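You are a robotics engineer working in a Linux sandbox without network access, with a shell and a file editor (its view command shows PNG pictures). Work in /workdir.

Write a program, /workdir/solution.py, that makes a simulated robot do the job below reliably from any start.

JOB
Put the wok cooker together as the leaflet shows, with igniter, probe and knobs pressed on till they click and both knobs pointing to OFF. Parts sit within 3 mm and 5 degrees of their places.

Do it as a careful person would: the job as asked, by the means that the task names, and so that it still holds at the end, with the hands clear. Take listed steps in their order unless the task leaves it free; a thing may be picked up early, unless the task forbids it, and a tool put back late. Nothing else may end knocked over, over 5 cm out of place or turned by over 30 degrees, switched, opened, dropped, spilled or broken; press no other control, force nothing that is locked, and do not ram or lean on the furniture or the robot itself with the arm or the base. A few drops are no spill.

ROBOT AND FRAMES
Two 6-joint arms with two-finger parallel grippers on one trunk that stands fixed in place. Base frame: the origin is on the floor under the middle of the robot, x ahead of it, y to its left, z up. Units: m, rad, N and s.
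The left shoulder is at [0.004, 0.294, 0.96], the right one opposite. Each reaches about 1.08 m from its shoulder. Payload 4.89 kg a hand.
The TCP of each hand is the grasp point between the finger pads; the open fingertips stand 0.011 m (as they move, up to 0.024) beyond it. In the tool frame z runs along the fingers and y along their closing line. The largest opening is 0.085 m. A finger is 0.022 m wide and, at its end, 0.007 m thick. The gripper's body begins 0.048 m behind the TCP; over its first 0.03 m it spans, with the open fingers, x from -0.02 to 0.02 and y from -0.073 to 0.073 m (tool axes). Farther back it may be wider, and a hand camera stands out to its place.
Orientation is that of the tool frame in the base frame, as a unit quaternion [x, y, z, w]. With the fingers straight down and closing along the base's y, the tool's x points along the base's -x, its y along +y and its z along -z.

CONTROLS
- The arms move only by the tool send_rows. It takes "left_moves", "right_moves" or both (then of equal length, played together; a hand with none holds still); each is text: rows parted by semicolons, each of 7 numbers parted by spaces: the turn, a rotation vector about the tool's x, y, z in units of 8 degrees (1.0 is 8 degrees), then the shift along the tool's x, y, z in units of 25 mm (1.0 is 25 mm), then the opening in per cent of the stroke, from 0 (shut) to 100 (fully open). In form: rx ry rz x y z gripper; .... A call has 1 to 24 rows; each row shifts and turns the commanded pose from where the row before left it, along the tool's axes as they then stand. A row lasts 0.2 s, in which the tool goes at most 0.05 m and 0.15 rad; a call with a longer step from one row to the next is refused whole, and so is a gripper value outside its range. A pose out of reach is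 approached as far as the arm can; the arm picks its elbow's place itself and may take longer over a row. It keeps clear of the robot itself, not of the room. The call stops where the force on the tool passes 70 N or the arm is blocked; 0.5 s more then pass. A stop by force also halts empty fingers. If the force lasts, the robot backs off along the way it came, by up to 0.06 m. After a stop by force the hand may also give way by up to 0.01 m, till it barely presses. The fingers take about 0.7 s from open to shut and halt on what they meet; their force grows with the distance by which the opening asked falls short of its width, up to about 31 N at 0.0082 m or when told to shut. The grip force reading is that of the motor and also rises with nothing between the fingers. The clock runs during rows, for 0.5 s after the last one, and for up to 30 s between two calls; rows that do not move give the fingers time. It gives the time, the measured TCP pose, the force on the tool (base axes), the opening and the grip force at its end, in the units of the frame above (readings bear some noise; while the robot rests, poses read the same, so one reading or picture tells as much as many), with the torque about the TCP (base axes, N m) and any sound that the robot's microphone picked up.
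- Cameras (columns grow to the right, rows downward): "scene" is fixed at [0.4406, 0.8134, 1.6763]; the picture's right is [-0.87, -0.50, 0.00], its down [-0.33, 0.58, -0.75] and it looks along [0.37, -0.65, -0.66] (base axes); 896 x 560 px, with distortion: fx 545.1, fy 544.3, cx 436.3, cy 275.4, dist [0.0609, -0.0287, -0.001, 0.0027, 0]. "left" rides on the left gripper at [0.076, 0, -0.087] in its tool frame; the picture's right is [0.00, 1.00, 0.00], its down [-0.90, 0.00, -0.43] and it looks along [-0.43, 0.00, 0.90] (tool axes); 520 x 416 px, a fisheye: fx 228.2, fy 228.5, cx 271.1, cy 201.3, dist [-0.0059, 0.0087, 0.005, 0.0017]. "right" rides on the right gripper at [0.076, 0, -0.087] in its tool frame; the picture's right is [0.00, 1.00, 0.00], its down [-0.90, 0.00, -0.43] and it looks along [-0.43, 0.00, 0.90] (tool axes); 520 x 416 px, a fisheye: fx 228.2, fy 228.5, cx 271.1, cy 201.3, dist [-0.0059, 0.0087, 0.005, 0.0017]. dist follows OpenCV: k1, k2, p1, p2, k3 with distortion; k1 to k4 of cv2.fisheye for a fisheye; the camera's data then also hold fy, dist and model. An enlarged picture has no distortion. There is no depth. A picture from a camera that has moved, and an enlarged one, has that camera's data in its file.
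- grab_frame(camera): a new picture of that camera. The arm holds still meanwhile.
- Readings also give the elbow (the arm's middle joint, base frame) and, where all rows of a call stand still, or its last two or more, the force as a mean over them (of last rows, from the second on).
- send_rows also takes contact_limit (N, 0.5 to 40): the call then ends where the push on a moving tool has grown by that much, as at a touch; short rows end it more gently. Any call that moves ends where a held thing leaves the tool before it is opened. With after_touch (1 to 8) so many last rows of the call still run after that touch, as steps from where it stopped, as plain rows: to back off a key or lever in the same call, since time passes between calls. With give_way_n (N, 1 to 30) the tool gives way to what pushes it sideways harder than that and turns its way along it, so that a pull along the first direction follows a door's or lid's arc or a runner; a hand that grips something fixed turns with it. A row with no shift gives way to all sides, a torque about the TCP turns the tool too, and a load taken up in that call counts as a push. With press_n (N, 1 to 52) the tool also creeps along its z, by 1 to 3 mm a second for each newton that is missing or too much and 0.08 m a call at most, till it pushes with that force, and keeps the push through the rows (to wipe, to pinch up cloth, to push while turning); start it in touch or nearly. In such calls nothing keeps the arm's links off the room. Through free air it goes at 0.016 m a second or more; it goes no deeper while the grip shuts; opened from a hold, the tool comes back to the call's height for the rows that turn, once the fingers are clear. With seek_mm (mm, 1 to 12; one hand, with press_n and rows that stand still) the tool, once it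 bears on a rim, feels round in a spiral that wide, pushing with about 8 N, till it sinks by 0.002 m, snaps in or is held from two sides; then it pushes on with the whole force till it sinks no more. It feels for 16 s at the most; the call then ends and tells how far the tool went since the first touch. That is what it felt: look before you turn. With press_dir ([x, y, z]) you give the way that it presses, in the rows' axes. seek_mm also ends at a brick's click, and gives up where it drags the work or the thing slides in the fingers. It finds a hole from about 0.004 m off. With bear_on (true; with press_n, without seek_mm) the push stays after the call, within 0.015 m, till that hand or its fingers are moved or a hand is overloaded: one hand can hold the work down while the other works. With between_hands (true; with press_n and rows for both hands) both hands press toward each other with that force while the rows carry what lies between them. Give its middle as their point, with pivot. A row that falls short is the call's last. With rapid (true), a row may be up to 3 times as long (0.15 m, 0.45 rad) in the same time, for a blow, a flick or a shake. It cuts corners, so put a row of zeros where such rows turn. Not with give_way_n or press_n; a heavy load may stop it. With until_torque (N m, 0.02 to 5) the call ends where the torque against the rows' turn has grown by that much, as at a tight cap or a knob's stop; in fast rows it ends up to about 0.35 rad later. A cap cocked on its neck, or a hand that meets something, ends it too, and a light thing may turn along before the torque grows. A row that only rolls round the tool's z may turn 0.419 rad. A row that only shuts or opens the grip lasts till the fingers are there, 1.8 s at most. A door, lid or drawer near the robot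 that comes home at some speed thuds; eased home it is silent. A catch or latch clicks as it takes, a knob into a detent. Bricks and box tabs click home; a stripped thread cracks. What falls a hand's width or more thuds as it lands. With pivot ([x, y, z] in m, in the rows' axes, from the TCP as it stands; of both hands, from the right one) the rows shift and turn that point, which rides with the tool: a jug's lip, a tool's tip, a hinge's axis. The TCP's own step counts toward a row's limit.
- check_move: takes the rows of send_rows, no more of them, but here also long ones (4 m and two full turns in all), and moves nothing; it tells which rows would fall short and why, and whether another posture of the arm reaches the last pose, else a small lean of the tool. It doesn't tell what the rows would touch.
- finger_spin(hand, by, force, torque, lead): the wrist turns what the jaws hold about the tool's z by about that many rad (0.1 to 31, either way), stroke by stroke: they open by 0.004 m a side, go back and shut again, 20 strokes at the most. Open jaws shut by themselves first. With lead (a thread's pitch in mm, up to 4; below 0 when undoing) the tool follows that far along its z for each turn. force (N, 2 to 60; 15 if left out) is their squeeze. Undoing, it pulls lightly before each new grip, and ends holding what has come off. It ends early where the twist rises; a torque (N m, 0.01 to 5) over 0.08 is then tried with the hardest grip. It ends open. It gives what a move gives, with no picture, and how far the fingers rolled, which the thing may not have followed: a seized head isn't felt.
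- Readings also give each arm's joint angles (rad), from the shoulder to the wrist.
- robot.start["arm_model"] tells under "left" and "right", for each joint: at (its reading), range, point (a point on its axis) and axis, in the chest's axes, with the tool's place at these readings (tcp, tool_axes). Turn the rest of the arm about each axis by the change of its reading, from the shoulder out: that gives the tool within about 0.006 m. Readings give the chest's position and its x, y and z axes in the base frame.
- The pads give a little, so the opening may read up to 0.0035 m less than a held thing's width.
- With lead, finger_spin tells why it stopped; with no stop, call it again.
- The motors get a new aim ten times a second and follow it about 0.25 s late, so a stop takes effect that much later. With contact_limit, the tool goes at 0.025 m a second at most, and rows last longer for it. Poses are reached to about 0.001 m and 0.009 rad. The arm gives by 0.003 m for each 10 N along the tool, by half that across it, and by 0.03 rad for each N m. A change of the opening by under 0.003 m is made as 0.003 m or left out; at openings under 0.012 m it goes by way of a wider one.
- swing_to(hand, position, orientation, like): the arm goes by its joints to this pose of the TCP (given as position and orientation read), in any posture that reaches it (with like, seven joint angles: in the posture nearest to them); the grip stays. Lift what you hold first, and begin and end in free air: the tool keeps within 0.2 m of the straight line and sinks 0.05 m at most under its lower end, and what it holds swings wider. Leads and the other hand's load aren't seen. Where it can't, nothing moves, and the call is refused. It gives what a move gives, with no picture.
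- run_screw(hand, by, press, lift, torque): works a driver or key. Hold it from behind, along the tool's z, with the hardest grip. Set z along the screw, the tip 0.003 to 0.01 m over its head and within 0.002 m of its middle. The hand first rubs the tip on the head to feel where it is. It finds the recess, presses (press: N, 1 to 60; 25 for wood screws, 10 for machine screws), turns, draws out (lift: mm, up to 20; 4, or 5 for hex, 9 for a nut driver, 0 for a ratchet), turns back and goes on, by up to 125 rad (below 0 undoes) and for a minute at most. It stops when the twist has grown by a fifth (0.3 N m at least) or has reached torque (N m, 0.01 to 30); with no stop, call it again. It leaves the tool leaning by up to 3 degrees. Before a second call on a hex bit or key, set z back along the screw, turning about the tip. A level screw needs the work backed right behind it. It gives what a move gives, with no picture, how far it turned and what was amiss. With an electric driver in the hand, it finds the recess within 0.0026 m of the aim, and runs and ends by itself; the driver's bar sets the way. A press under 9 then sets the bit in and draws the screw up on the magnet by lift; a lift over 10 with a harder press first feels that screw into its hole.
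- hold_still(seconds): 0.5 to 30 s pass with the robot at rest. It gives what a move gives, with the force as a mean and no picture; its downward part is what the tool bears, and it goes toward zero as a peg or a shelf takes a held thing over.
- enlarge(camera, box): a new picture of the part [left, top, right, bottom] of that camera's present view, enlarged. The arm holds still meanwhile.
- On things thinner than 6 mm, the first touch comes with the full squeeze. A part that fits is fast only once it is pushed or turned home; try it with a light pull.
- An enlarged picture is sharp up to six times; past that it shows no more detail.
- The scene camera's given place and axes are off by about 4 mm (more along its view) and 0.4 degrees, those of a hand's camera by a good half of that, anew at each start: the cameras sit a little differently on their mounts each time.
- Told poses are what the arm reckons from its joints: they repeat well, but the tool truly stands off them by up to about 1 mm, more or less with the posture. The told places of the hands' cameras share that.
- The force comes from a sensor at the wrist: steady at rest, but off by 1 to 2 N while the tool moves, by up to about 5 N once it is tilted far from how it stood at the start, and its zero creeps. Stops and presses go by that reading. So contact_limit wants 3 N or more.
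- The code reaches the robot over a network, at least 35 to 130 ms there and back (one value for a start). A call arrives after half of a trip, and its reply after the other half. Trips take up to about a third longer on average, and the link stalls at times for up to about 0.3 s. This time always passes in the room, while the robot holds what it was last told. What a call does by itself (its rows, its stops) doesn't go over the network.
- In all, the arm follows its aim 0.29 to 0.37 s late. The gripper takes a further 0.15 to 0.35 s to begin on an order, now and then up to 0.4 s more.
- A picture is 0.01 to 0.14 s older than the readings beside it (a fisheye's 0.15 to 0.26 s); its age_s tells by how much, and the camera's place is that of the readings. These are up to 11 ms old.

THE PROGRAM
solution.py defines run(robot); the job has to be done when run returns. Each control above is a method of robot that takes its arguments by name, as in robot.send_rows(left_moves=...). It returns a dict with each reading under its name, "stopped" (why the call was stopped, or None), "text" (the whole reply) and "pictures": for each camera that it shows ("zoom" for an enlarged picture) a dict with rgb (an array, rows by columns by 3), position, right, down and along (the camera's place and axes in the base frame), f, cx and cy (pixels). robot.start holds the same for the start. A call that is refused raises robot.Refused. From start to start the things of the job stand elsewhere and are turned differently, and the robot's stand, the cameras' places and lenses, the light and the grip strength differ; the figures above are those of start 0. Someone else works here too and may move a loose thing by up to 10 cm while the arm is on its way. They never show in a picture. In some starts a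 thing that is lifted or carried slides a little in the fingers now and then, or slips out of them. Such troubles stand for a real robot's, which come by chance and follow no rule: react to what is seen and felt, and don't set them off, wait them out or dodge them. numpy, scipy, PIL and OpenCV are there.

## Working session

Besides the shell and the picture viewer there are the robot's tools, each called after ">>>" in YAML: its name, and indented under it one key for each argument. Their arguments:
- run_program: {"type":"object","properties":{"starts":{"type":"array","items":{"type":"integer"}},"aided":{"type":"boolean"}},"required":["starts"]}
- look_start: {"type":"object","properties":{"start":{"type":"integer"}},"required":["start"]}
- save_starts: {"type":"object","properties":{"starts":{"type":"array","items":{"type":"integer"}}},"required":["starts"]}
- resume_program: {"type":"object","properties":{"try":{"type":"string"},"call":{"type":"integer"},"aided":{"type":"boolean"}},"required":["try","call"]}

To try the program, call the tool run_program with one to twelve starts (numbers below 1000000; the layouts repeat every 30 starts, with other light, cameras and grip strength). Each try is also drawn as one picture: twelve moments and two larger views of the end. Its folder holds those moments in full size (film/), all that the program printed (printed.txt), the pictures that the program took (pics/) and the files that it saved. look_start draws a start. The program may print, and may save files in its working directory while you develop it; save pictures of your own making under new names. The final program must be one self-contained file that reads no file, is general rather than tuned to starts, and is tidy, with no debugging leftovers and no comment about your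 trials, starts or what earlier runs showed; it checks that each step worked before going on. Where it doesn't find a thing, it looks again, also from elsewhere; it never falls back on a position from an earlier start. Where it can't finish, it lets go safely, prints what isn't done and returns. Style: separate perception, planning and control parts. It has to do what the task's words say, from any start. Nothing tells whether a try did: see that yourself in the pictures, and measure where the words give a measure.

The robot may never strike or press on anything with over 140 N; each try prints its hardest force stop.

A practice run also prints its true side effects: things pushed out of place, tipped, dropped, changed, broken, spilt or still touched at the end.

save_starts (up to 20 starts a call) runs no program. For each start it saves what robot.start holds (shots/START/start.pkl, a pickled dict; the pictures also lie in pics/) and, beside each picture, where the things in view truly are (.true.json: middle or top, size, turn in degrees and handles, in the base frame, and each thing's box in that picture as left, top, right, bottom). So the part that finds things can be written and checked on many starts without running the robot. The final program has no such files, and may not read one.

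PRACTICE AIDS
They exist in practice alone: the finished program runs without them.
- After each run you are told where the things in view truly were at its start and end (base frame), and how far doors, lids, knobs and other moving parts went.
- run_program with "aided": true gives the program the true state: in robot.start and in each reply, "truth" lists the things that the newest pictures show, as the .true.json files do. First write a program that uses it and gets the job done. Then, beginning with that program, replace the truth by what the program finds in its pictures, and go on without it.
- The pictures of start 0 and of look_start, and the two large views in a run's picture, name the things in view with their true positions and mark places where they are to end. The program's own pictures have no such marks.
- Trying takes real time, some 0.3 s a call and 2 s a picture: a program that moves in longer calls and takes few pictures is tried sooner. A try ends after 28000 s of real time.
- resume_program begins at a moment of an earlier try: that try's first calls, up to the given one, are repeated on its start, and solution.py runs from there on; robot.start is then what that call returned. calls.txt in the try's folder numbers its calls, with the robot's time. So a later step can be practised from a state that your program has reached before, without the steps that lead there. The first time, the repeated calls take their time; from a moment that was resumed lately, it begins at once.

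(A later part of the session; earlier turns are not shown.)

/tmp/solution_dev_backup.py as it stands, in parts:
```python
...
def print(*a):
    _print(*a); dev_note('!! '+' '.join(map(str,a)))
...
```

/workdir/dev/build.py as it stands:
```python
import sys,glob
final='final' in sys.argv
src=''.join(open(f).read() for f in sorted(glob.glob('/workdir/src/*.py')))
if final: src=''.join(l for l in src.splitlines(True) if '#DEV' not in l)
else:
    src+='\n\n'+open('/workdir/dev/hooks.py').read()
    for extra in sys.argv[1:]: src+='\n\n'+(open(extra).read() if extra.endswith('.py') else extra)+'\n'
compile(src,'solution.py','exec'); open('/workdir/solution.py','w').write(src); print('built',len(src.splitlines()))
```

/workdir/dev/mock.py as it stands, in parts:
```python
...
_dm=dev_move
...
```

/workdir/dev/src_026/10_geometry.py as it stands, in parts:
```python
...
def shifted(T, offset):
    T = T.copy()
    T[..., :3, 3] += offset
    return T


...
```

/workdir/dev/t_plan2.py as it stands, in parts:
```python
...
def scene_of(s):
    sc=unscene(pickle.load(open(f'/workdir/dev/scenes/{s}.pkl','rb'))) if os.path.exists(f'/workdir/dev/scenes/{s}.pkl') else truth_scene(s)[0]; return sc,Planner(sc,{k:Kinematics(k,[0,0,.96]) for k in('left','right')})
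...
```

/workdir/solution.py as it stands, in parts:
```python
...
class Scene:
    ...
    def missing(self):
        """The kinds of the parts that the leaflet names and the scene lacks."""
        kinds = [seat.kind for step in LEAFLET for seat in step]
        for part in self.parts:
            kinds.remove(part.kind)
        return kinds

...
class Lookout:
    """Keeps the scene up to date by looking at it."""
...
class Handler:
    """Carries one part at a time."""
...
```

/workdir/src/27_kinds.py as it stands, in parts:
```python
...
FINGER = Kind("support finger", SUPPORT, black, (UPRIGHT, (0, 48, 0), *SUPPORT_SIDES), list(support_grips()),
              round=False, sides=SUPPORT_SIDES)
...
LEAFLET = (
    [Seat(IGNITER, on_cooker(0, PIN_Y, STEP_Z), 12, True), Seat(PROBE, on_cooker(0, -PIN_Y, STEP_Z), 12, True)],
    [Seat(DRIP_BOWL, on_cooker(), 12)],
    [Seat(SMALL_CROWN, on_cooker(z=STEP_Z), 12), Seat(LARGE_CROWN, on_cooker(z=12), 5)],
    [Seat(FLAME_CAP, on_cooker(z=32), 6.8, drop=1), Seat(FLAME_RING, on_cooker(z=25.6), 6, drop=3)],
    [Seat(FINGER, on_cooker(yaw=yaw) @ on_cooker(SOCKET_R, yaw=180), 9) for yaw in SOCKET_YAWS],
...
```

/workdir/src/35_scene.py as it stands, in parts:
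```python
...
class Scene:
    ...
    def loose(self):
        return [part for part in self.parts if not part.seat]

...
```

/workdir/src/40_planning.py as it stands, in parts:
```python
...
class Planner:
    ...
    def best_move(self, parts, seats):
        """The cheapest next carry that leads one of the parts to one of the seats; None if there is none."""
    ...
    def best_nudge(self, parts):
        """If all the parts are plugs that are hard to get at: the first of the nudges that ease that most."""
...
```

```bash
cd /workdir && cat dev/t_plan2.py && cat dev/mock.py && cat src/27_kinds.py
```

```text
exec(open('/workdir/dev/t_held.py').read())
import os; exec(open('/workdir/dev/truth.py').read())
def scene_of(s):
    sc=unscene(pickle.load(open(f'/workdir/dev/scenes/{s}.pkl','rb'))) if os.path.exists(f'/workdir/dev/scenes/{s}.pkl') else truth_scene(s)[0]; return sc,Planner(sc,{k:Kinematics(k,[0,0,.96]) for k in('left','right')})
if 'plan2' in sys.argv[0]:
  for s in [int(a) for a in sys.argv[1:]] or sorted(int(f.split('/')[-1][:-4]) for f in glob.glob('/workdir/dev/scenes/*.pkl')):
    sc,pl=scene_of(s); out=[]; t0=time.time()
    for step in LEAFLET:
        for _ in range(14):
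            seats=sorted([x for x in step if not any(p.seat is x for p in sc.parts)],key=lambda x:-(sc.cooker@x.place)[0,3])
            if not seats: break
            parts=[p for p in sc.loose() if any(p.kind is x.kind for x in seats)]
            if not parts: out.append('unseen '+seats[0].kind.name); break
            m=seats[0].kind is FINGER and pl.best_move(parts,seats[:1]) or pl.best_move(parts,seats)
            n=pl.best_nudge(parts)
            if n: out.append(f'NUDGE({n.part.kind.name[-5:]} {(n.shift*1000).round()} c{n.cost:.1f} w{n.opening*1000:.0f} tilt{np.degrees(np.arccos(-n.tool[2,2])):.0f})'); n.part.pose=shifted(n.part.pose,n.shift); continue
            if m is None:
                out.append('!!NONE '+','.join(f'{p.kind.name[-6:]} t{np.degrees(np.arccos(p.pose[2,2])):.0f} pick{pl.rate(p.kind,p.pose,sc.things(p),[WIDE_GAP,NARROW_GAP]).cost.min():.1f}' for p in parts))
                for p in parts: x=[x for x in seats if x.kind is p.kind][0]; seats.remove(x); p.seat=x; p.pose=sc.cooker@x.place
                break
            if m.cost>2.5 or not m.seat: out.append(f"{m.part.kind.name.split()[-1][:4]}{'' if m.seat else '>'} {m.cost:.1f}")
            m.part.pose,m.part.seat=m.target,m.seat
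    print(s,' | '.join(out),f'{time.time()-t0:.0f}s',flush=True)
"""smoke test of the job code with a kinematic robot and blank pictures replaced by survey pictures"""
import os; os.chdir('/tmp')
exec(open('/workdir/solution.py').read())
import pickle
st=pickle.load(open('/workdir/shots/0/start.pkl','rb'))
class Robot:
    class Refused(Exception): pass
    start=st
    def __init__(s):
        s.T={k:pose(Rotation.from_quat(st[k+'_orientation']).as_matrix(),st[k+'_position']) for k in('left','right')}; s.w={'left':STROKE,'right':STROKE}; s.t=0
        s.m={k:inverse(s.T[k])@camera_pose(st['pictures'][k]) for k in s.T}
    def reply(s):
        r=dict(clock=s.t,stopped=None,text='')
        for k in s.T: r.update({k+'_position':s.T[k][:3,3].copy(),k+'_orientation':Rotation.from_matrix(s.T[k][:3,:3]).as_quat(),k+'_opening':s.w[k],k+'_force':[0,0,0],k+'_ft_torque':[0,0,0]})
        return r
    def send_rows(s,left_moves=None,right_moves=None,**kw):
        k='left' if left_moves else 'right'; rows=(left_moves or right_moves).split(';'); assert len(rows)<=24
        for r in rows:
            v=np.array(r.split(),float); assert np.linalg.norm(v[:3])*8*DEG<=.15 and np.linalg.norm(v[3:6])<=2 and 0<=v[6]<=100,v
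            s.T[k]=s.T[k]@pose(turn(v[:3]*8*DEG),v[3:6]*.025); s.w[k]=v[6]*STROKE/100 or STATE.get('w',0); s.t+=.2
        s.t+=.6; r=s.reply(); r['stopped']='changed by as much' if kw.get('contact_limit')==5 else None; r['heard']='snap' if kw.get('contact_limit',0)>20 else ''; return r
    def hold_still(s,seconds): s.t+=seconds+.6; return s.reply()
    def enlarge(s,camera,box):
        C=s.T[camera]@s.m[camera]; f=228*520/(box[2]-box[0]); assert box[2]>box[0] and box[3]>box[1],box
        return dict(pictures=dict(zoom=dict(rgb=np.random.randint(90,110,(520,520,3),np.uint8),f=f,cx=260-((box[0]+box[2])/2-271)*f/228,cy=260-((box[1]+box[3])/2-201)*f/228,position=C[:3,3],right=C[:3,0],down=C[:3,1],along=C[:3,2])))
import glob,json,sys
exec(open('/workdir/dev/truth.py').read())
S=int(sys.argv[1]) if len(sys.argv)>1 else 1
sc,tr=truth_scene(S)
if os.path.exists(f'/workdir/dev/scenes/{S}.pkl'):
    d=pickle.load(open(f'/workdir/dev/scenes/{S}.pkl','rb')); sc=Scene(shifted(d['cooker'],UP*(d['counter']+COOKER_HEIGHT-d['cooker'][2,3]))); sc.boards={BOARDS[i]:T for i,T in d['boards']}; sc.parts=[Part(globals()[k],T) for k,T,s in d['parts']]
calibrate_mount=lambda p,m:m
find_cooker=lambda v,h:Fit(sc.cooker,1,1,1)
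spigot_shows=lambda T,views: False
_fp=fit_pose
def fit_pose(shape,T,*a,**k):
    if np.random.rand()<.05: _fp(shape,T,*a,**k)
    return Fit(k.get('prior',T) if k.get('prior') is not None else T,.9,.9,50)
find_board=lambda scene,views,low,high:(BOARDS[int(low[1]<sc.middle[1])],Fit(sc.boards[BOARDS[int(low[1]<sc.middle[1])]],1,1,1))
def _find(self,wanted,*a,**k):
    if self.hints: self.scene.parts.append(self.hints[0]); return [self.hints[0]]
    out=[]; wanted=list(wanted)
    for p in sc.parts:
        if p.kind in wanted and not any(p is q for q in self.scene.parts) and np.all(p.middle[:2]>self.low[:2]) and np.all(p.middle[:2]<self.high[:2]):
            wanted.remove(p.kind); p.merit=1.5; out.append(p); self.scene.parts.append(p)
    return out
Search.find=_find
_dm=dev_move
def dev_move(m): STATE['w']=m.grip.width; _dm(m)
spot_match=lambda *a:[1]
_pr=Arm.press
def _press(self,*a):
    _pr(self,*a); self.clicked=True
Arm.press=_press
run(Robot())
# ======================================================================================
# Models: how each kind of part looks, rests, is gripped and is seated
# ======================================================================================

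PAD_HALF, PAD_HOLD = 11 * MM, 5 * MM  # half a pad's width; how far behind its tip it mostly bears
LEANS = (0, 12, -12, 24, -24, 36, -36, 48, -48, 60, -60)


@dataclass
class Grip:
    tool: np.ndarray  # the tool's pose in the part's frame
    width: float
    cost: float


def grip_at(point, approach, closing, width, cost, across=0.0, behind=0.0):
    """Both ways round of a grip that has a given place of the pad (across it, behind its tip) at a point."""
    for side in (1, -1):
        R = np.column_stack([side * np.cross(closing, approach), side * closing, approach])
        offset = np.array([side * across, 0, fingertip(width) - behind])
        yield Grip(pose(R, point - R @ offset), width, cost)


def leaning_pad(lean, lowest, top):
    """For a pad that leans about y and reaches down to lowest (mm): its approach, its tip's height, and the x,
    counted from its tip's middle, of points spread over the share of it that lies below top (mm)."""
    approach = turn(EY * lean) @ -UP
    pad = lattice(spaced(-PAD_HALF, PAD_HALF, 0.5 * MM), spaced(-0.03, 0, 0.5 * MM)).reshape(-1, 2)
    pad = pad @ [np.cross(EY, approach), approach]
    height = lowest * MM - pad[:, 2].min()
    return approach, height, pad[pad[:, 2] + height < top * MM, 0]


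def top_grips(width, lowest, top, leans=LEANS, cost=0.0, heading=0):
    """Grips from above across the middle of a part, closing along its y turned by heading (mm, degrees)."""
    R = turn(UP * heading * DEG)
    for lean in np.array(leans) * DEG:
        approach, height, engaged = leaning_pad(lean, lowest, top)
        yield from grip_at(R @ [-engaged.mean(), 0, height], R @ approach, R @ EY, width * MM, cost + 0.5 * lean ** 2)


def wall_grips(inner, outer, lowest, top):
    """Grips from above on a ring's wall (mm)."""
    for lean in np.array(LEANS[:7]) * DEG:
        approach, height, engaged = leaning_pad(lean, lowest, top)
        face = np.sqrt((inner * MM) ** 2 - (np.ptp(engaged) / 2) ** 2)
        point = np.array([-(engaged.min() + engaged.max()) / 2, (face + outer * MM) / 2, height])
        yield from grip_at(point, approach, EY, outer * MM - face, 0.9 * lean ** 2)


def plug_grips():
    """Across the sleeve, mostly slanting between side and tip, so that one grip serves it lying and standing;
    from its tip; and end to end, for one that lies against something."""
    for slant in np.array([-45, -30, -15, 0, 15, 25, 35, 45, 55]) * DEG:
        along = 1.7 * MM + 2 * PAD_HALF * np.cos(slant) if slant > 0 else -13 * MM * np.sin(slant)
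        approach = -np.cos(slant) * EX - np.sin(slant) * UP
        across = PAD_HALF if slant > 0 else -PAD_HALF
        yield from grip_at(np.array([-5.3 * MM, 0, along]), approach, EY, 14 * MM, 0.3, across)
    yield from top_grips(14, 4, 19.7, (0, 15, 30))
    for across in (0, 7, -7):
        yield from grip_at(np.array([-4.5, 0, 13.85]) * MM, -EX, UP, 27.7 * MM, 1.0, across * MM)


def support_grips():
    """On the blade, above the foot or along the arm; on its back, by the arm's end; on its side, across the post
    or, where that lacks room, from sole to top."""
    for (x, z, behind), leans, cost in (((4, 46, 12), np.arange(-75, 76, 12.5), 0),
                                        ((32, 53, 7), (25, 37.5, 50, 62.5), 1)):
        for lean in np.array(leans) * DEG:
            for grip in grip_at(np.array([x, 0, z]) * MM, turn(EY * lean) @ -UP, EY, 12 * MM, cost + 0.5 * lean ** 2,
                                behind=behind * MM):
                grip.cost += 0.7 * (grip.tool[0, 0] > 0)  # from that side the arm hides the foot from the camera
                yield grip
    for lean in np.arange(85, 165, 15) * DEG:
        yield from grip_at(np.array([42, 0, 52]) * MM, turn(EY * lean) @ -UP, EY, 12 * MM, 1.0, behind=8 * MM)
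    slant = turn(EY * 9.85 * DEG)
    for lean, z in ((42, 26), (50, 27.5), (60, 29), (70, 30), (90, 31), (110, 35), (130, 40)):
        for side in (1, -1):
            point = np.array([0.174 * z - 5.3, side * (5 - PAD_HALF / MM * abs(np.cos(lean * DEG))), z]) * MM
            yield from grip_at(point, slant @ turn(EX * side * lean * DEG) @ -UP, slant @ EX, 30 * MM, 1.0)
    for lean, side in itertools.product(np.array([0, 15, -15, 28, -28]) * DEG, (1, -1)):
        approach = turn(UP * lean) @ EY * side
        point = np.array([-5 + 10 * side * np.sin(lean), side * (3.5 - PAD_HALF / MM * abs(np.sin(lean))), 31.8]) * MM
        yield from grip_at(point, approach, UP, 63.6 * MM, 2.5 + lean ** 2)


@dataclass(eq=False)
class Kind:
    name: str
    shape: Shape
    colour: object   # its likeness function; None for bare steel, which is found by its edges alone
    rests: tuple     # attitudes in which it may lie, as rotation vectors in degrees
    grips: list
    round: bool = True
    spots: tuple = ()  # (colour, points in mm) that tell it from similar things
    sides: tuple = ()  # the attitudes besides upright in which it may be put down, on its way to being turned upright

    def shows_heading(self, poses):
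        """Whether its spots, if it has any, face up."""
        return (poses[..., 2, 2] > 0.3) | (not self.spots)


def knob_grips():
    """On the bar; across the skirt for one that has tipped over."""
    yield from top_grips(13.7, 9.5, 23.8)
    yield from top_grips(13.7, 14, 23.8, cost=0.6)
    yield from top_grips(35.4, 11, 23.8, cost=0.5, heading=90)
    for closing, leans in ((EX, range(75, 286, 15)), (EY, (75, 95, 120, -75, -95, -120))):
        for lean in leans:
            yield from grip_at(4.5 * MM * UP, turn(closing * lean * DEG) @ -UP, closing, 38 * MM, 1.0, behind=7 * MM)


def across_grips(width, lowest, top):
    """Across a round part; the shallower grips serve where the deep ones lack room."""
    return [grip for k, low in enumerate(lowest) for grip in top_grips(width, low, top, cost=0.7 * k)]


def underside_grips(width, height, lowest, top):
    """Across a round part that lies upside down; from the slanting ones the hand can swing it over (mm)."""
    flip = pose(turn(EX * np.pi), height * MM * UP)
    return [Grip(flip @ grip.tool, grip.width, 1.0) for grip in top_grips(width, lowest, top, (0, 25, 40, 47, 61))]


def both_ways(axis, degrees):
    return tuple(tuple(sign * degrees * axis) for sign in (1, -1))


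UPRIGHT, ON_SIDE, UPSIDE_DOWN = (0, 0, 0), (0, 90, 0), (180, 0, 0)
SUPPORT_SIDES = ((0, -103.5, 0), *both_ways(EX, 94.5))
KNOB_SIDES = (*both_ways(EX, 126.7), *both_ways(EY, 94.6))
IGNITER = Kind("igniter", PLUG, white, (ON_SIDE, UPRIGHT), list(plug_grips()), sides=(ON_SIDE,))
PROBE = Kind("flame probe", PLUG, copper, (ON_SIDE, UPRIGHT), list(plug_grips()), sides=(ON_SIDE,))
DRIP_BOWL = Kind("drip bowl", BOWL, None, (UPRIGHT,), list(wall_grips(82.9, 86, 6.8, 15.7)))
SMALL_CROWN = Kind("brass crown", BRASS_CROWN, brass, (UPRIGHT, (0, 30, 0), ON_SIDE),
                   across_grips(38, (7, 13), 21.6) + underside_grips(38, 21.6, 5, 21.6), sides=(ON_SIDE, (0, 25, 0)))
LARGE_CROWN = Kind("grey crown", GREY_CROWN, None, (UPRIGHT,), list(wall_grips(38.2, 57, 8, 19.6)))
FLAME_CAP = Kind("flame cap", CAP, black, (UPRIGHT, (0, 28, 0), UPSIDE_DOWN),
                 across_grips(39, (5, 8), 13.8) + underside_grips(39, 16, 1.7, 9.2), sides=((0, 73, 0), UPSIDE_DOWN))
FLAME_RING = Kind("flame ring", RING, black, (UPRIGHT,), list(wall_grips(40, 61.4, 5.5, 11.6)))
FINGER = Kind("support finger", SUPPORT, black, (UPRIGHT, (0, 48, 0), *SUPPORT_SIDES), list(support_grips()),
              round=False, sides=SUPPORT_SIDES)
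GAS_KNOB = Kind("knob", KNOB, glossy_black,
                (UPRIGHT, *both_ways(EX, 30), *both_ways(EY, 30), *KNOB_SIDES, UPSIDE_DOWN),
                list(knob_grips()), round=False, spots=((white, [(x, 0, 24) for x in (2, 6, 10, 15)]),),
                sides=(*KNOB_SIDES, *both_ways(EX, 35), *both_ways(EY, 30)))
LOOK_ALIKES = {FLAME_CAP: GAS_KNOB, GAS_KNOB: FLAME_CAP}


@dataclass(eq=False)
class Seat:
    kind: Kind
    place: np.ndarray  # the part's pose in the cooker's frame
    entry: float       # over how many mm it is guided on its way down
    clicks: bool = False
    drop: float = 0.0  # by how many mm it may still be above its place when the fingers meet the part beneath


LEAFLET = (
    [Seat(IGNITER, on_cooker(0, PIN_Y, STEP_Z), 12, True), Seat(PROBE, on_cooker(0, -PIN_Y, STEP_Z), 12, True)],
    [Seat(DRIP_BOWL, on_cooker(), 12)],
    [Seat(SMALL_CROWN, on_cooker(z=STEP_Z), 12), Seat(LARGE_CROWN, on_cooker(z=12), 5)],
    [Seat(FLAME_CAP, on_cooker(z=32), 6.8, drop=1), Seat(FLAME_RING, on_cooker(z=25.6), 6, drop=3)],
    [Seat(FINGER, on_cooker(yaw=yaw) @ on_cooker(SOCKET_R, yaw=180), 9) for yaw in SOCKET_YAWS],
    [Seat(GAS_KNOB, on_cooker(STEM_X, side * STEM_Y), 14, True) for side in (1, -1)],
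)
```

```bash
cd /workdir && cat src/50_control.py && grep -n "#DEV" src/*.py | cut -c1-200
```

```text
# ======================================================================================
# Control: one arm with its gripper and camera, and the pair of them
# ======================================================================================

class Trouble(Exception):
    """Something did not go as planned; another attempt may put it right."""


FAULTS = (Trouble, ArithmeticError, LookupError, ValueError, cv2.error)  # a fit or plan that breaks down counts too


class Arm:
    LONGEST_ROW, MOST_ROWS = 45 * MM, 24
    GIVE = 0.15 * MM  # by how much the hand yields sideways for each newton

    def __init__(self, robot, side):
        self.robot, self.side = robot, side
        self.opening = STROKE  # as last ordered
        self.clicked = False   # whether a part was heard to click home, and not to come off again
        self.note(robot.start)
        self.aim = self.tool   # where the rows sent so far have left the commanded pose
        self.fisheye = robot.start["pictures"][side]
        self.told_mount = inverse(self.tool) @ camera_pose(self.fisheye)
        self.mount = None

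    def note(self, reply):
        rotation = Rotation.from_quat(reply[f"{self.side}_orientation"]).as_matrix()
        self.tool = pose(rotation, reply[f"{self.side}_position"])
        self.width = reply[f"{self.side}_opening"]
        self.force = np.array(reply[f"{self.side}_force"])
        heard = str(reply.get("heard", ""))
        home, off = max(heard.rfind("snap"), heard.rfind("click")), heard.rfind("pop")
        if home != off:
            self.clicked = home > off

    def call(self, control, **arguments):
        try:
            return control(**arguments)
        except self.robot.Refused as refusal:
            raise Trouble(f"the robot refused a call: {refusal}") from refusal

    def send(self, poses, loaded=False, **options):
        """Take the tool through the poses, a row each; gives why the robot stopped, or None.

        What a free hand misses its aim by is made up for in the next rows; a loaded one is bound to miss it.
        """
        for first in range(0, len(poses), self.MOST_ROWS):
            rows, aim = [], self.aim
            for T in poses[first:first + self.MOST_ROWS]:
                step, aim = inverse(aim) @ T, T
                row = (*turn_vector(step[:3, :3]) / (8 * DEG), *step[:3, 3] / (25 * MM), 100 * self.opening / STROKE)
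                rows.append(" ".join(f"{value:.4f}" for value in row))
            reply = self.call(self.robot.send_rows, **{f"{self.side}_moves": "; ".join(rows)}, **options)
            strain = np.linalg.norm(reply[f"{self.side}_force"]) - np.linalg.norm(self.force)
            self.note(reply)
            miss = pose_steps(np.array([aim, self.tool]), 0.15)[0]
            dev_reply(self, reply, options, len(rows), miss)  #DEV
            if reply["stopped"]:
                self.aim = self.tool
                return reply["stopped"]
            if not loaded and not options and miss > 4 * MM and strain > 8:
                self.aim = aim
                return "it met something"
            self.aim = aim if loaded else between(aim, self.tool, 1 if miss > 2.5 * MM else 0.4)
            if miss > 20 * MM:
                self.aim = self.tool
                return "it fell short"
        return None

    def line(self, goal, step, start=None):
        start = self.aim if start is None else start
        count = int(pose_steps(np.array([start, goal]))[0] / step) + 1
        return [between(start, goal, (k + 1) / count) for k in range(count)]

    def follow(self, path):
        """Move through free air along closely spaced poses, gently at both ends."""
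        way = np.append(0, np.cumsum(pose_steps(path) + 1e-9))
        for count in itertools.count(1):
            rows = np.arange(1, count + 1)
            steps = np.minimum(np.minimum(rows * 0.018, rows[::-1] * 0.012), self.LONGEST_ROW)
            if steps.sum() >= way[-1]:
                break
        places = np.interp(np.cumsum(steps) * way[-1] / steps.sum(), way, np.arange(len(path)))
        poses = [between(path[int(p)], path[min(int(p) + 1, len(path) - 1)], p % 1) for p in places]
        stopped = self.send(poses + poses[-1:])
        if stopped:
            raise Trouble(f"the {self.side} arm stopped on its way: {stopped}")

    def glide(self, goal):
        self.follow(np.array([self.aim] + self.line(goal, 0.01)))

    def feel(self, goal, slow, force=4):
        """Move straight towards goal, slowly over the last stretch, till it takes the force; gives whether it did."""
        length = np.linalg.norm(goal[:3, 3] - self.aim[:3, 3])
        near = between(goal, self.aim, min(slow / max(length, 1e-6), 1))
        poses = self.line(near, 5 * MM) + self.line(goal, 1.5 * MM, near)
        return self.send(poses, True, contact_limit=force) is not None

    def press(self, force, floor, unloaded):
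        """Push down in steps, easing any sideways load, till a click, a rise in force or the floor height."""
        for step in (3.5, *16 * [1.8]):
            load = self.force - unloaded
            if self.clicked or load[2] > force or self.tool[2, 3] < floor:
                break
            self.send(self.line(shifted(self.aim, load * [1, 1, 0] * self.GIVE - step * MM * UP), 2 * MM), True)
            dev_note(f"off press {(self.force - unloaded).round()} z{(self.tool[2, 3] - floor) * 1000:.1f}")  #DEV
        self.send([self.tool], True)

    def seek(self):
        """Feel round for the way in while bearing down on a rim."""
        self.send([self.aim] * 5, press_n=10, seek_mm=4, press_dir=(-self.aim[2, :3]).round(4).tolist())

    def set_opening(self, opening):
        self.opening = float(np.clip(opening, 0, STROKE))
        self.send([self.aim])

    def enlarged(self, box):
        box = np.clip(box, 0, np.tile(self.fisheye["rgb"].shape[1::-1], 2)).round().astype(int).tolist()
        reply = self.call(self.robot.enlarge, camera=self.side, box=box)
        dev_truth(reply)  #DEV
        return reply["pictures"]["zoom"]

    def calibrate(self):
        """Find the camera's true place on the hand from its open fingers; gives whether it is known."""
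        if self.mount is None:
            self.mount = calibrate_mount(self.enlarged([150, 190, 392, 330]), self.told_mount)
        return self.mount is not None

    def look(self, point, radius):
        """An enlarged view of what lies within radius of a point."""
        sight = apply(inverse(self.tool @ self.told_mount), point)
        distance, f = np.linalg.norm(sight), self.fisheye["f"]
        centre = (self.fisheye["cx"], self.fisheye["cy"]) + f * angle_between(sight, UP) * unit(sight[:2])
        half = max(f * np.arctan(radius / distance), 44)
        picture = self.enlarged(np.concatenate([centre - half, centre + half]))
        self.tool = camera_pose(picture) @ inverse(self.told_mount)
        mount = self.told_mount if self.mount is None else self.mount
        return View(picture, self.tool @ mount, (self.tool, self.width), distance)


class Rig:
    """Both arms at the counter. One at a time is out over it; the other waits at its side."""

    def __init__(self, arms, planner):
        self.arms, self.planner = arms, planner
        self.active = None
        self.load = None  # (part, its pose in the tool frame) while the active hand holds one

    def travel(self, arm, goal):
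        if self.active not in (None, arm):
            self.park(self.active)
        self.active = arm
        arm.follow(self.planner.path(arm.side, arm.aim, goal, max(arm.opening, arm.width), self.load))

    def park(self, arm):
        sign = self.planner.kinematics[arm.side].sign
        self.travel(arm, pose(DOWN, [0.42, 0.48 * sign, self.planner.scene.counter + 0.33]))
        self.active = None

    def nearest_arm(self, point):
        return min(self.arms.values(), key=lambda arm: np.linalg.norm(point - self.planner.kinematics[arm.side].base)
                   - 0.15 * (arm is self.active))

    def views_of(self, point, radius, distance, sights):
        """Views of a place by the empty hand, one for each (azimuth, elevation) that it can take up."""
        arm, views = self.nearest_arm(point), []
        for azimuth, elevation in sights:
            tool = self.planner.viewpoint(arm.side, arm.aim, point, azimuth, elevation, distance)
            if tool is not None:
                arm.opening = STROKE
                self.travel(arm, tool)
                if arm.calibrate():
                    views.append(arm.look(point, radius))
        return views


src/30_edges.py:174:    count: int = 0  #DEV
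src/30_edges.py:218:    return Fit(T, agreements[0].mean(), *agreements[:, contour].sum(1) / max(contour.sum(), 1), len(contour))  #DEV
src/50_control.py:57:            dev_reply(self, reply, options, len(rows), miss)  #DEV
src/50_control.py:106:            dev_note(f"off press {(self.force - unloaded).round()} z{(self.tool[2, 3] - floor) * 1000:.1f}")  #DEV
src/50_control.py:120:        dev_truth(reply)  #DEV
src/60_job.py:29:        dev_fit("cooker", COOKER, fit, views)  #DEV
src/60_job.py:37:        dev_fit("follow", COOKER, fit, views, scene.cooker)  #DEV
src/60_job.py:55:            dev_found("left" if sign > 0 else "right", found, views, scene)  #DEV
src/60_job.py:90:        dev_found("inspect", found, views, scene)  #DEV
src/60_job.py:112:        dev_found("comb", found, views, scene)  #DEV
src/60_job.py:149:        dev_fit("cooker check", COOKER, Fit(scene.cooker), views, scene.cooker)  #DEV
src/60_job.py:154:            dev_fit("check " + part.kind.name, part.kind.shape, fit, views, target)  #DEV
src/60_job.py:188:        dev_fit("pick " + part.kind.name, part.kind.shape, fit, [view], part.pose)  #DEV
src/60_job.py:202:            dev_note(f"touch off {((arm.tool - tool)[:3, 3] * 1000).round(1)}")  #DEV
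src/60_job.py:210:        dev_note(f"expected {part.middle.round(3)}")  #DEV
src/60_job.py:226:        dev_note(f"grip {grip.width * 1000:.1f} reads {arm.width * 1000:.1f}")  #DEV
src/60_job.py:253:        dev_fit("held " + kind.name, kind.shape, fit, [view], arm.tool @ held)  #DEV
src/60_job.py:259:            dev_fit("assembly", COOKER, assembly, [view], self.scene.cooker)  #DEV
src/60_job.py:271:            dev_note(f"off {((arm.tool - goal)[:3, 3] * 1000).round(1)}")  #DEV
src/60_job.py:378:                dev_note(f"== nudge {nudge.part.kind.name} {nudge.side} {nudge.part.middle.round(3)} {(nudge.shift * 1000).round()} cost {nudge.cost:.1f}")  #DEV
src/60_job.py:382:                dev_move(move)  #DEV
src/60_job.py:434:    dev_run(robot, Job)  #DEV
src/60_job.py:435:    return  #DEV
```

```bash
cd /workdir && sed -n 165,234p src/30_edges.py && cat > dev/t_plan3.py <<'EOF'
import sys
sys.argv=['x']
exec(open('/workdir/dev/t_plan2.py').read())
for s in sorted(int(f.split('/')[-1][:-4]) for f in glob.glob('/workdir/dev/scenes/*.pkl')):
    sc,pl=scene_of(s); out=[]; t0=time.time()
    for step in LEAFLET:
        for _ in range(14):
            seats=sorted([x for x in step if not any(p.seat is x for p in sc.parts)],key=lambda x:-(sc.cooker@x.place)[0,3])
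            if not seats: break
            parts=[p for p in sc.loose() if any(p.kind is x.kind for x in seats)]
            if not parts: out.append('unseen '+seats[0].kind.name); break
            n=pl.best_nudge(parts)
            if n: out.append('NUDGE'); n.part.pose=shifted(n.part.pose,n.shift); continue
            m=seats[0].kind is FINGER and pl.best_move(parts,seats[:1]) or pl.best_move(parts,seats)
            if m is None:
                out.append('!!NONE')
                for p in parts: x=[x for x in seats if x.kind is p.kind][0]; seats.remove(x); p.seat=x; p.pose=sc.cooker@x.place
                break
            if m.part.kind is FINGER and m.grip.width>0.05: out.append('TALL')
            if not m.seat: out.append(m.part.kind.name.split()[-1][:4]+'>')
            m.part.pose,m.part.seat=m.target,m.seat
    print(s,' '.join(out),f'{time.time()-t0:.0f}s',flush=True)
EOF
timeout 550 python3 dev/t_plan3.py
```

```text
    return step


@dataclass
class Fit:
    pose: np.ndarray
    support: float = 0.0  # share of the visible model edges that lie on picture edges
    contour: float = 0.0  # the same for its contour alone
    outline: float = 0.0  # the same again, with no regard to colour
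    count: int = 0  #DEV

    @property
    def quality(self):
        return self.support + self.contour


def fit_pose(shape, T, views, reaches, spread, prior=None, axes=np.eye(3), about=None, blockers=(), colour=None,
             density=90):
    """Refine a pose so that the shape's edges lie on the pictures' edges.

    reaches are the search widths of the rounds. spread gives the standard deviations (m, rad) of the prior pose,
    each one number or three along the axes, at the point about (the shape's middle if left out). Each view may
    slide a little, as arm poses are not exact.
    """
    prior, about = T if prior is None else prior, shape.middle if about is None else about
    step = round(float(np.clip(2 * np.pi * shape.radius / density, 1.2 * MM, 8 * MM)), 4)
    deviations = np.concatenate([np.broadcast_to(s, 3) for s in spread])
    slide_deviation = 0.45 * MM if len(views) > 1 else 1e-7
    information = np.diag(np.concatenate([deviations, np.full(2 * len(views), slide_deviation)]) ** -2.0)
    slides = np.zeros(2 * len(views))
    for reach in reaches:
        middle = apply(T, about)
        rows = []
        for k, view in enumerate(views):
            traces = trace_edges(shape, T, view, step, reach, blockers, colour)
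            if traces is not None:
                jacobian = np.zeros((len(traces.points), len(information)))
                jacobian[:, :3] = traces.gain @ axes
                jacobian[:, 3:6] = np.cross(traces.points - middle, traces.gain) @ axes
                jacobian[:, 6 + 2 * k:8 + 2 * k] = traces.normals * traces.scale[:, None]
                rows.append((jacobian, traces.offsets - (jacobian[:, 6:] @ slides)[:, None], traces.strengths,
                             traces.plain, traces.scale, traces.contour))
        if not rows:
            return Fit(T)
        jacobian, offsets, strengths, plain, scale, contour = (np.concatenate(column) for column in zip(*rows))
        widths = [np.maximum(reach * scale * share, 0.6) for share in (0.6, 0.6, 0.45, 0.35, 0.25, 0.2, 0.15, 0.15)]
        to_prior = np.concatenate([(apply(prior, about) - middle) @ axes,
                                   turn_vector(prior[:3, :3] @ T[:3, :3].T) @ axes, -slides])
        change = solve_traces(jacobian, offsets, strengths, widths, information, to_prior)
        T = shifted(turned_about(T, turn(axes @ change[3:6]), middle), axes @ change[:3])
        slides += change[6:]
    miss = (offsets - (jacobian @ change)[:, None]) / np.maximum(0.3 * MM * scale, 0.8)[:, None]
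    agreements = np.max([strengths, plain] * np.exp(-0.5 * miss ** 2), axis=2)
    return Fit(T, agreements[0].mean(), *agreements[:, contour].sum(1) / max(contour.sum(), 1), len(contour))  #DEV
    return Fit(T, agreements[0].mean(), *agreements[:, contour].sum(1) / max(contour.sum(), 1))


def calibrate_mount(picture, told_mount):
    """The camera's true pose on its hand, from a picture of the open fingers; None if they cannot be made out."""
    sights, view = open_hand_sights(), View(picture, told_mount)

    def fit_from(T, reaches):
        return fit_pose(sights, T, [view], np.array(reaches) * MM, (4 * MM, 0.005), np.eye(4), density=240)

    rough = [fit_from(pose(None, np.array(offset) * MM), (4, 2.5, 1.2))
             for offset in itertools.product((-4, 0, 4), (-2.5, 2.5), (-4, 0, 4))]
    best = fit_from(max(rough, key=lambda fit: fit.support).pose, (1, 0.7, 0.5))
    return inverse(best.pose) @ told_mount if best.support > 0.6 else None


0 igni> fing> 4s
1 igni> 4s
2  3s
3  3s
4 NUDGE igni> 10s
5  2s
6 NUDGE igni> fing> fing> 12s
7 prob> fing> 4s
8 fing> fing> 4s
9 prob> fing> 4s
10  2s
11 fing> 4s
12  3s
13 prob> igni> fing> 8s
14 prob> fing> 6s
15  3s
16  2s
17  2s
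18 prob> 5s
19 igni> fing> fing> 8s
20 fing> 6s
21  2s
22  2s
23 fing> 3s
24  2s
25  2s
26  2s
27  2s
28 prob> 3s
29  2s
```

```bash
cd /workdir && python3 dev/build.py final && awk 'length>120' solution.py | wc -l && grep -c "dev_" solution.py; python3 - <<'EOF'
s=open('/workdir/dev/mock.py').read()
s=s.replace("""_dm=dev_move
def dev_move(m): STATE['w']=m.grip.width; _dm(m)
""","""STATE={}
_cr=Handler.carry
def _carry(self,m): STATE['w']=m.grip.width; print(m.part.kind.name,m.side,bool(m.seat)); _cr(self,m)
Handler.carry=_carry
_h=Lookout.hunt
def _hunt(self): print('HUNT'); _h(self); print([k.name for k in self.scene.missing()])
Lookout.hunt=_hunt
_c=Lookout.comb
def _comb(self,*a): print('COMB'); _c(self,*a)
Lookout.comb=_comb
""").replace("import pickle","import pickle,time")
open('/workdir/dev/mock_final.py','w').write(s)
EOF
python3 dev/mock_final.py 1 | tail -30; python3 -m pyflakes solution.py 2>&1 | head; rm -rf dev/src_027; cp -r src dev/src_027; cp solution.py dev/final_027.py
```

```text
built 2570
0
0
HUNT
[]
flame probe left True
igniter left False
igniter left True
drip bowl left True
grey crown left True
brass crown left True
flame ring left True
flame cap left True
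support finger left True
support finger left True
support finger left True
support finger right True
knob right True
knob right True
The cooker is assembled.
python3.13: No module named pyflakes
```

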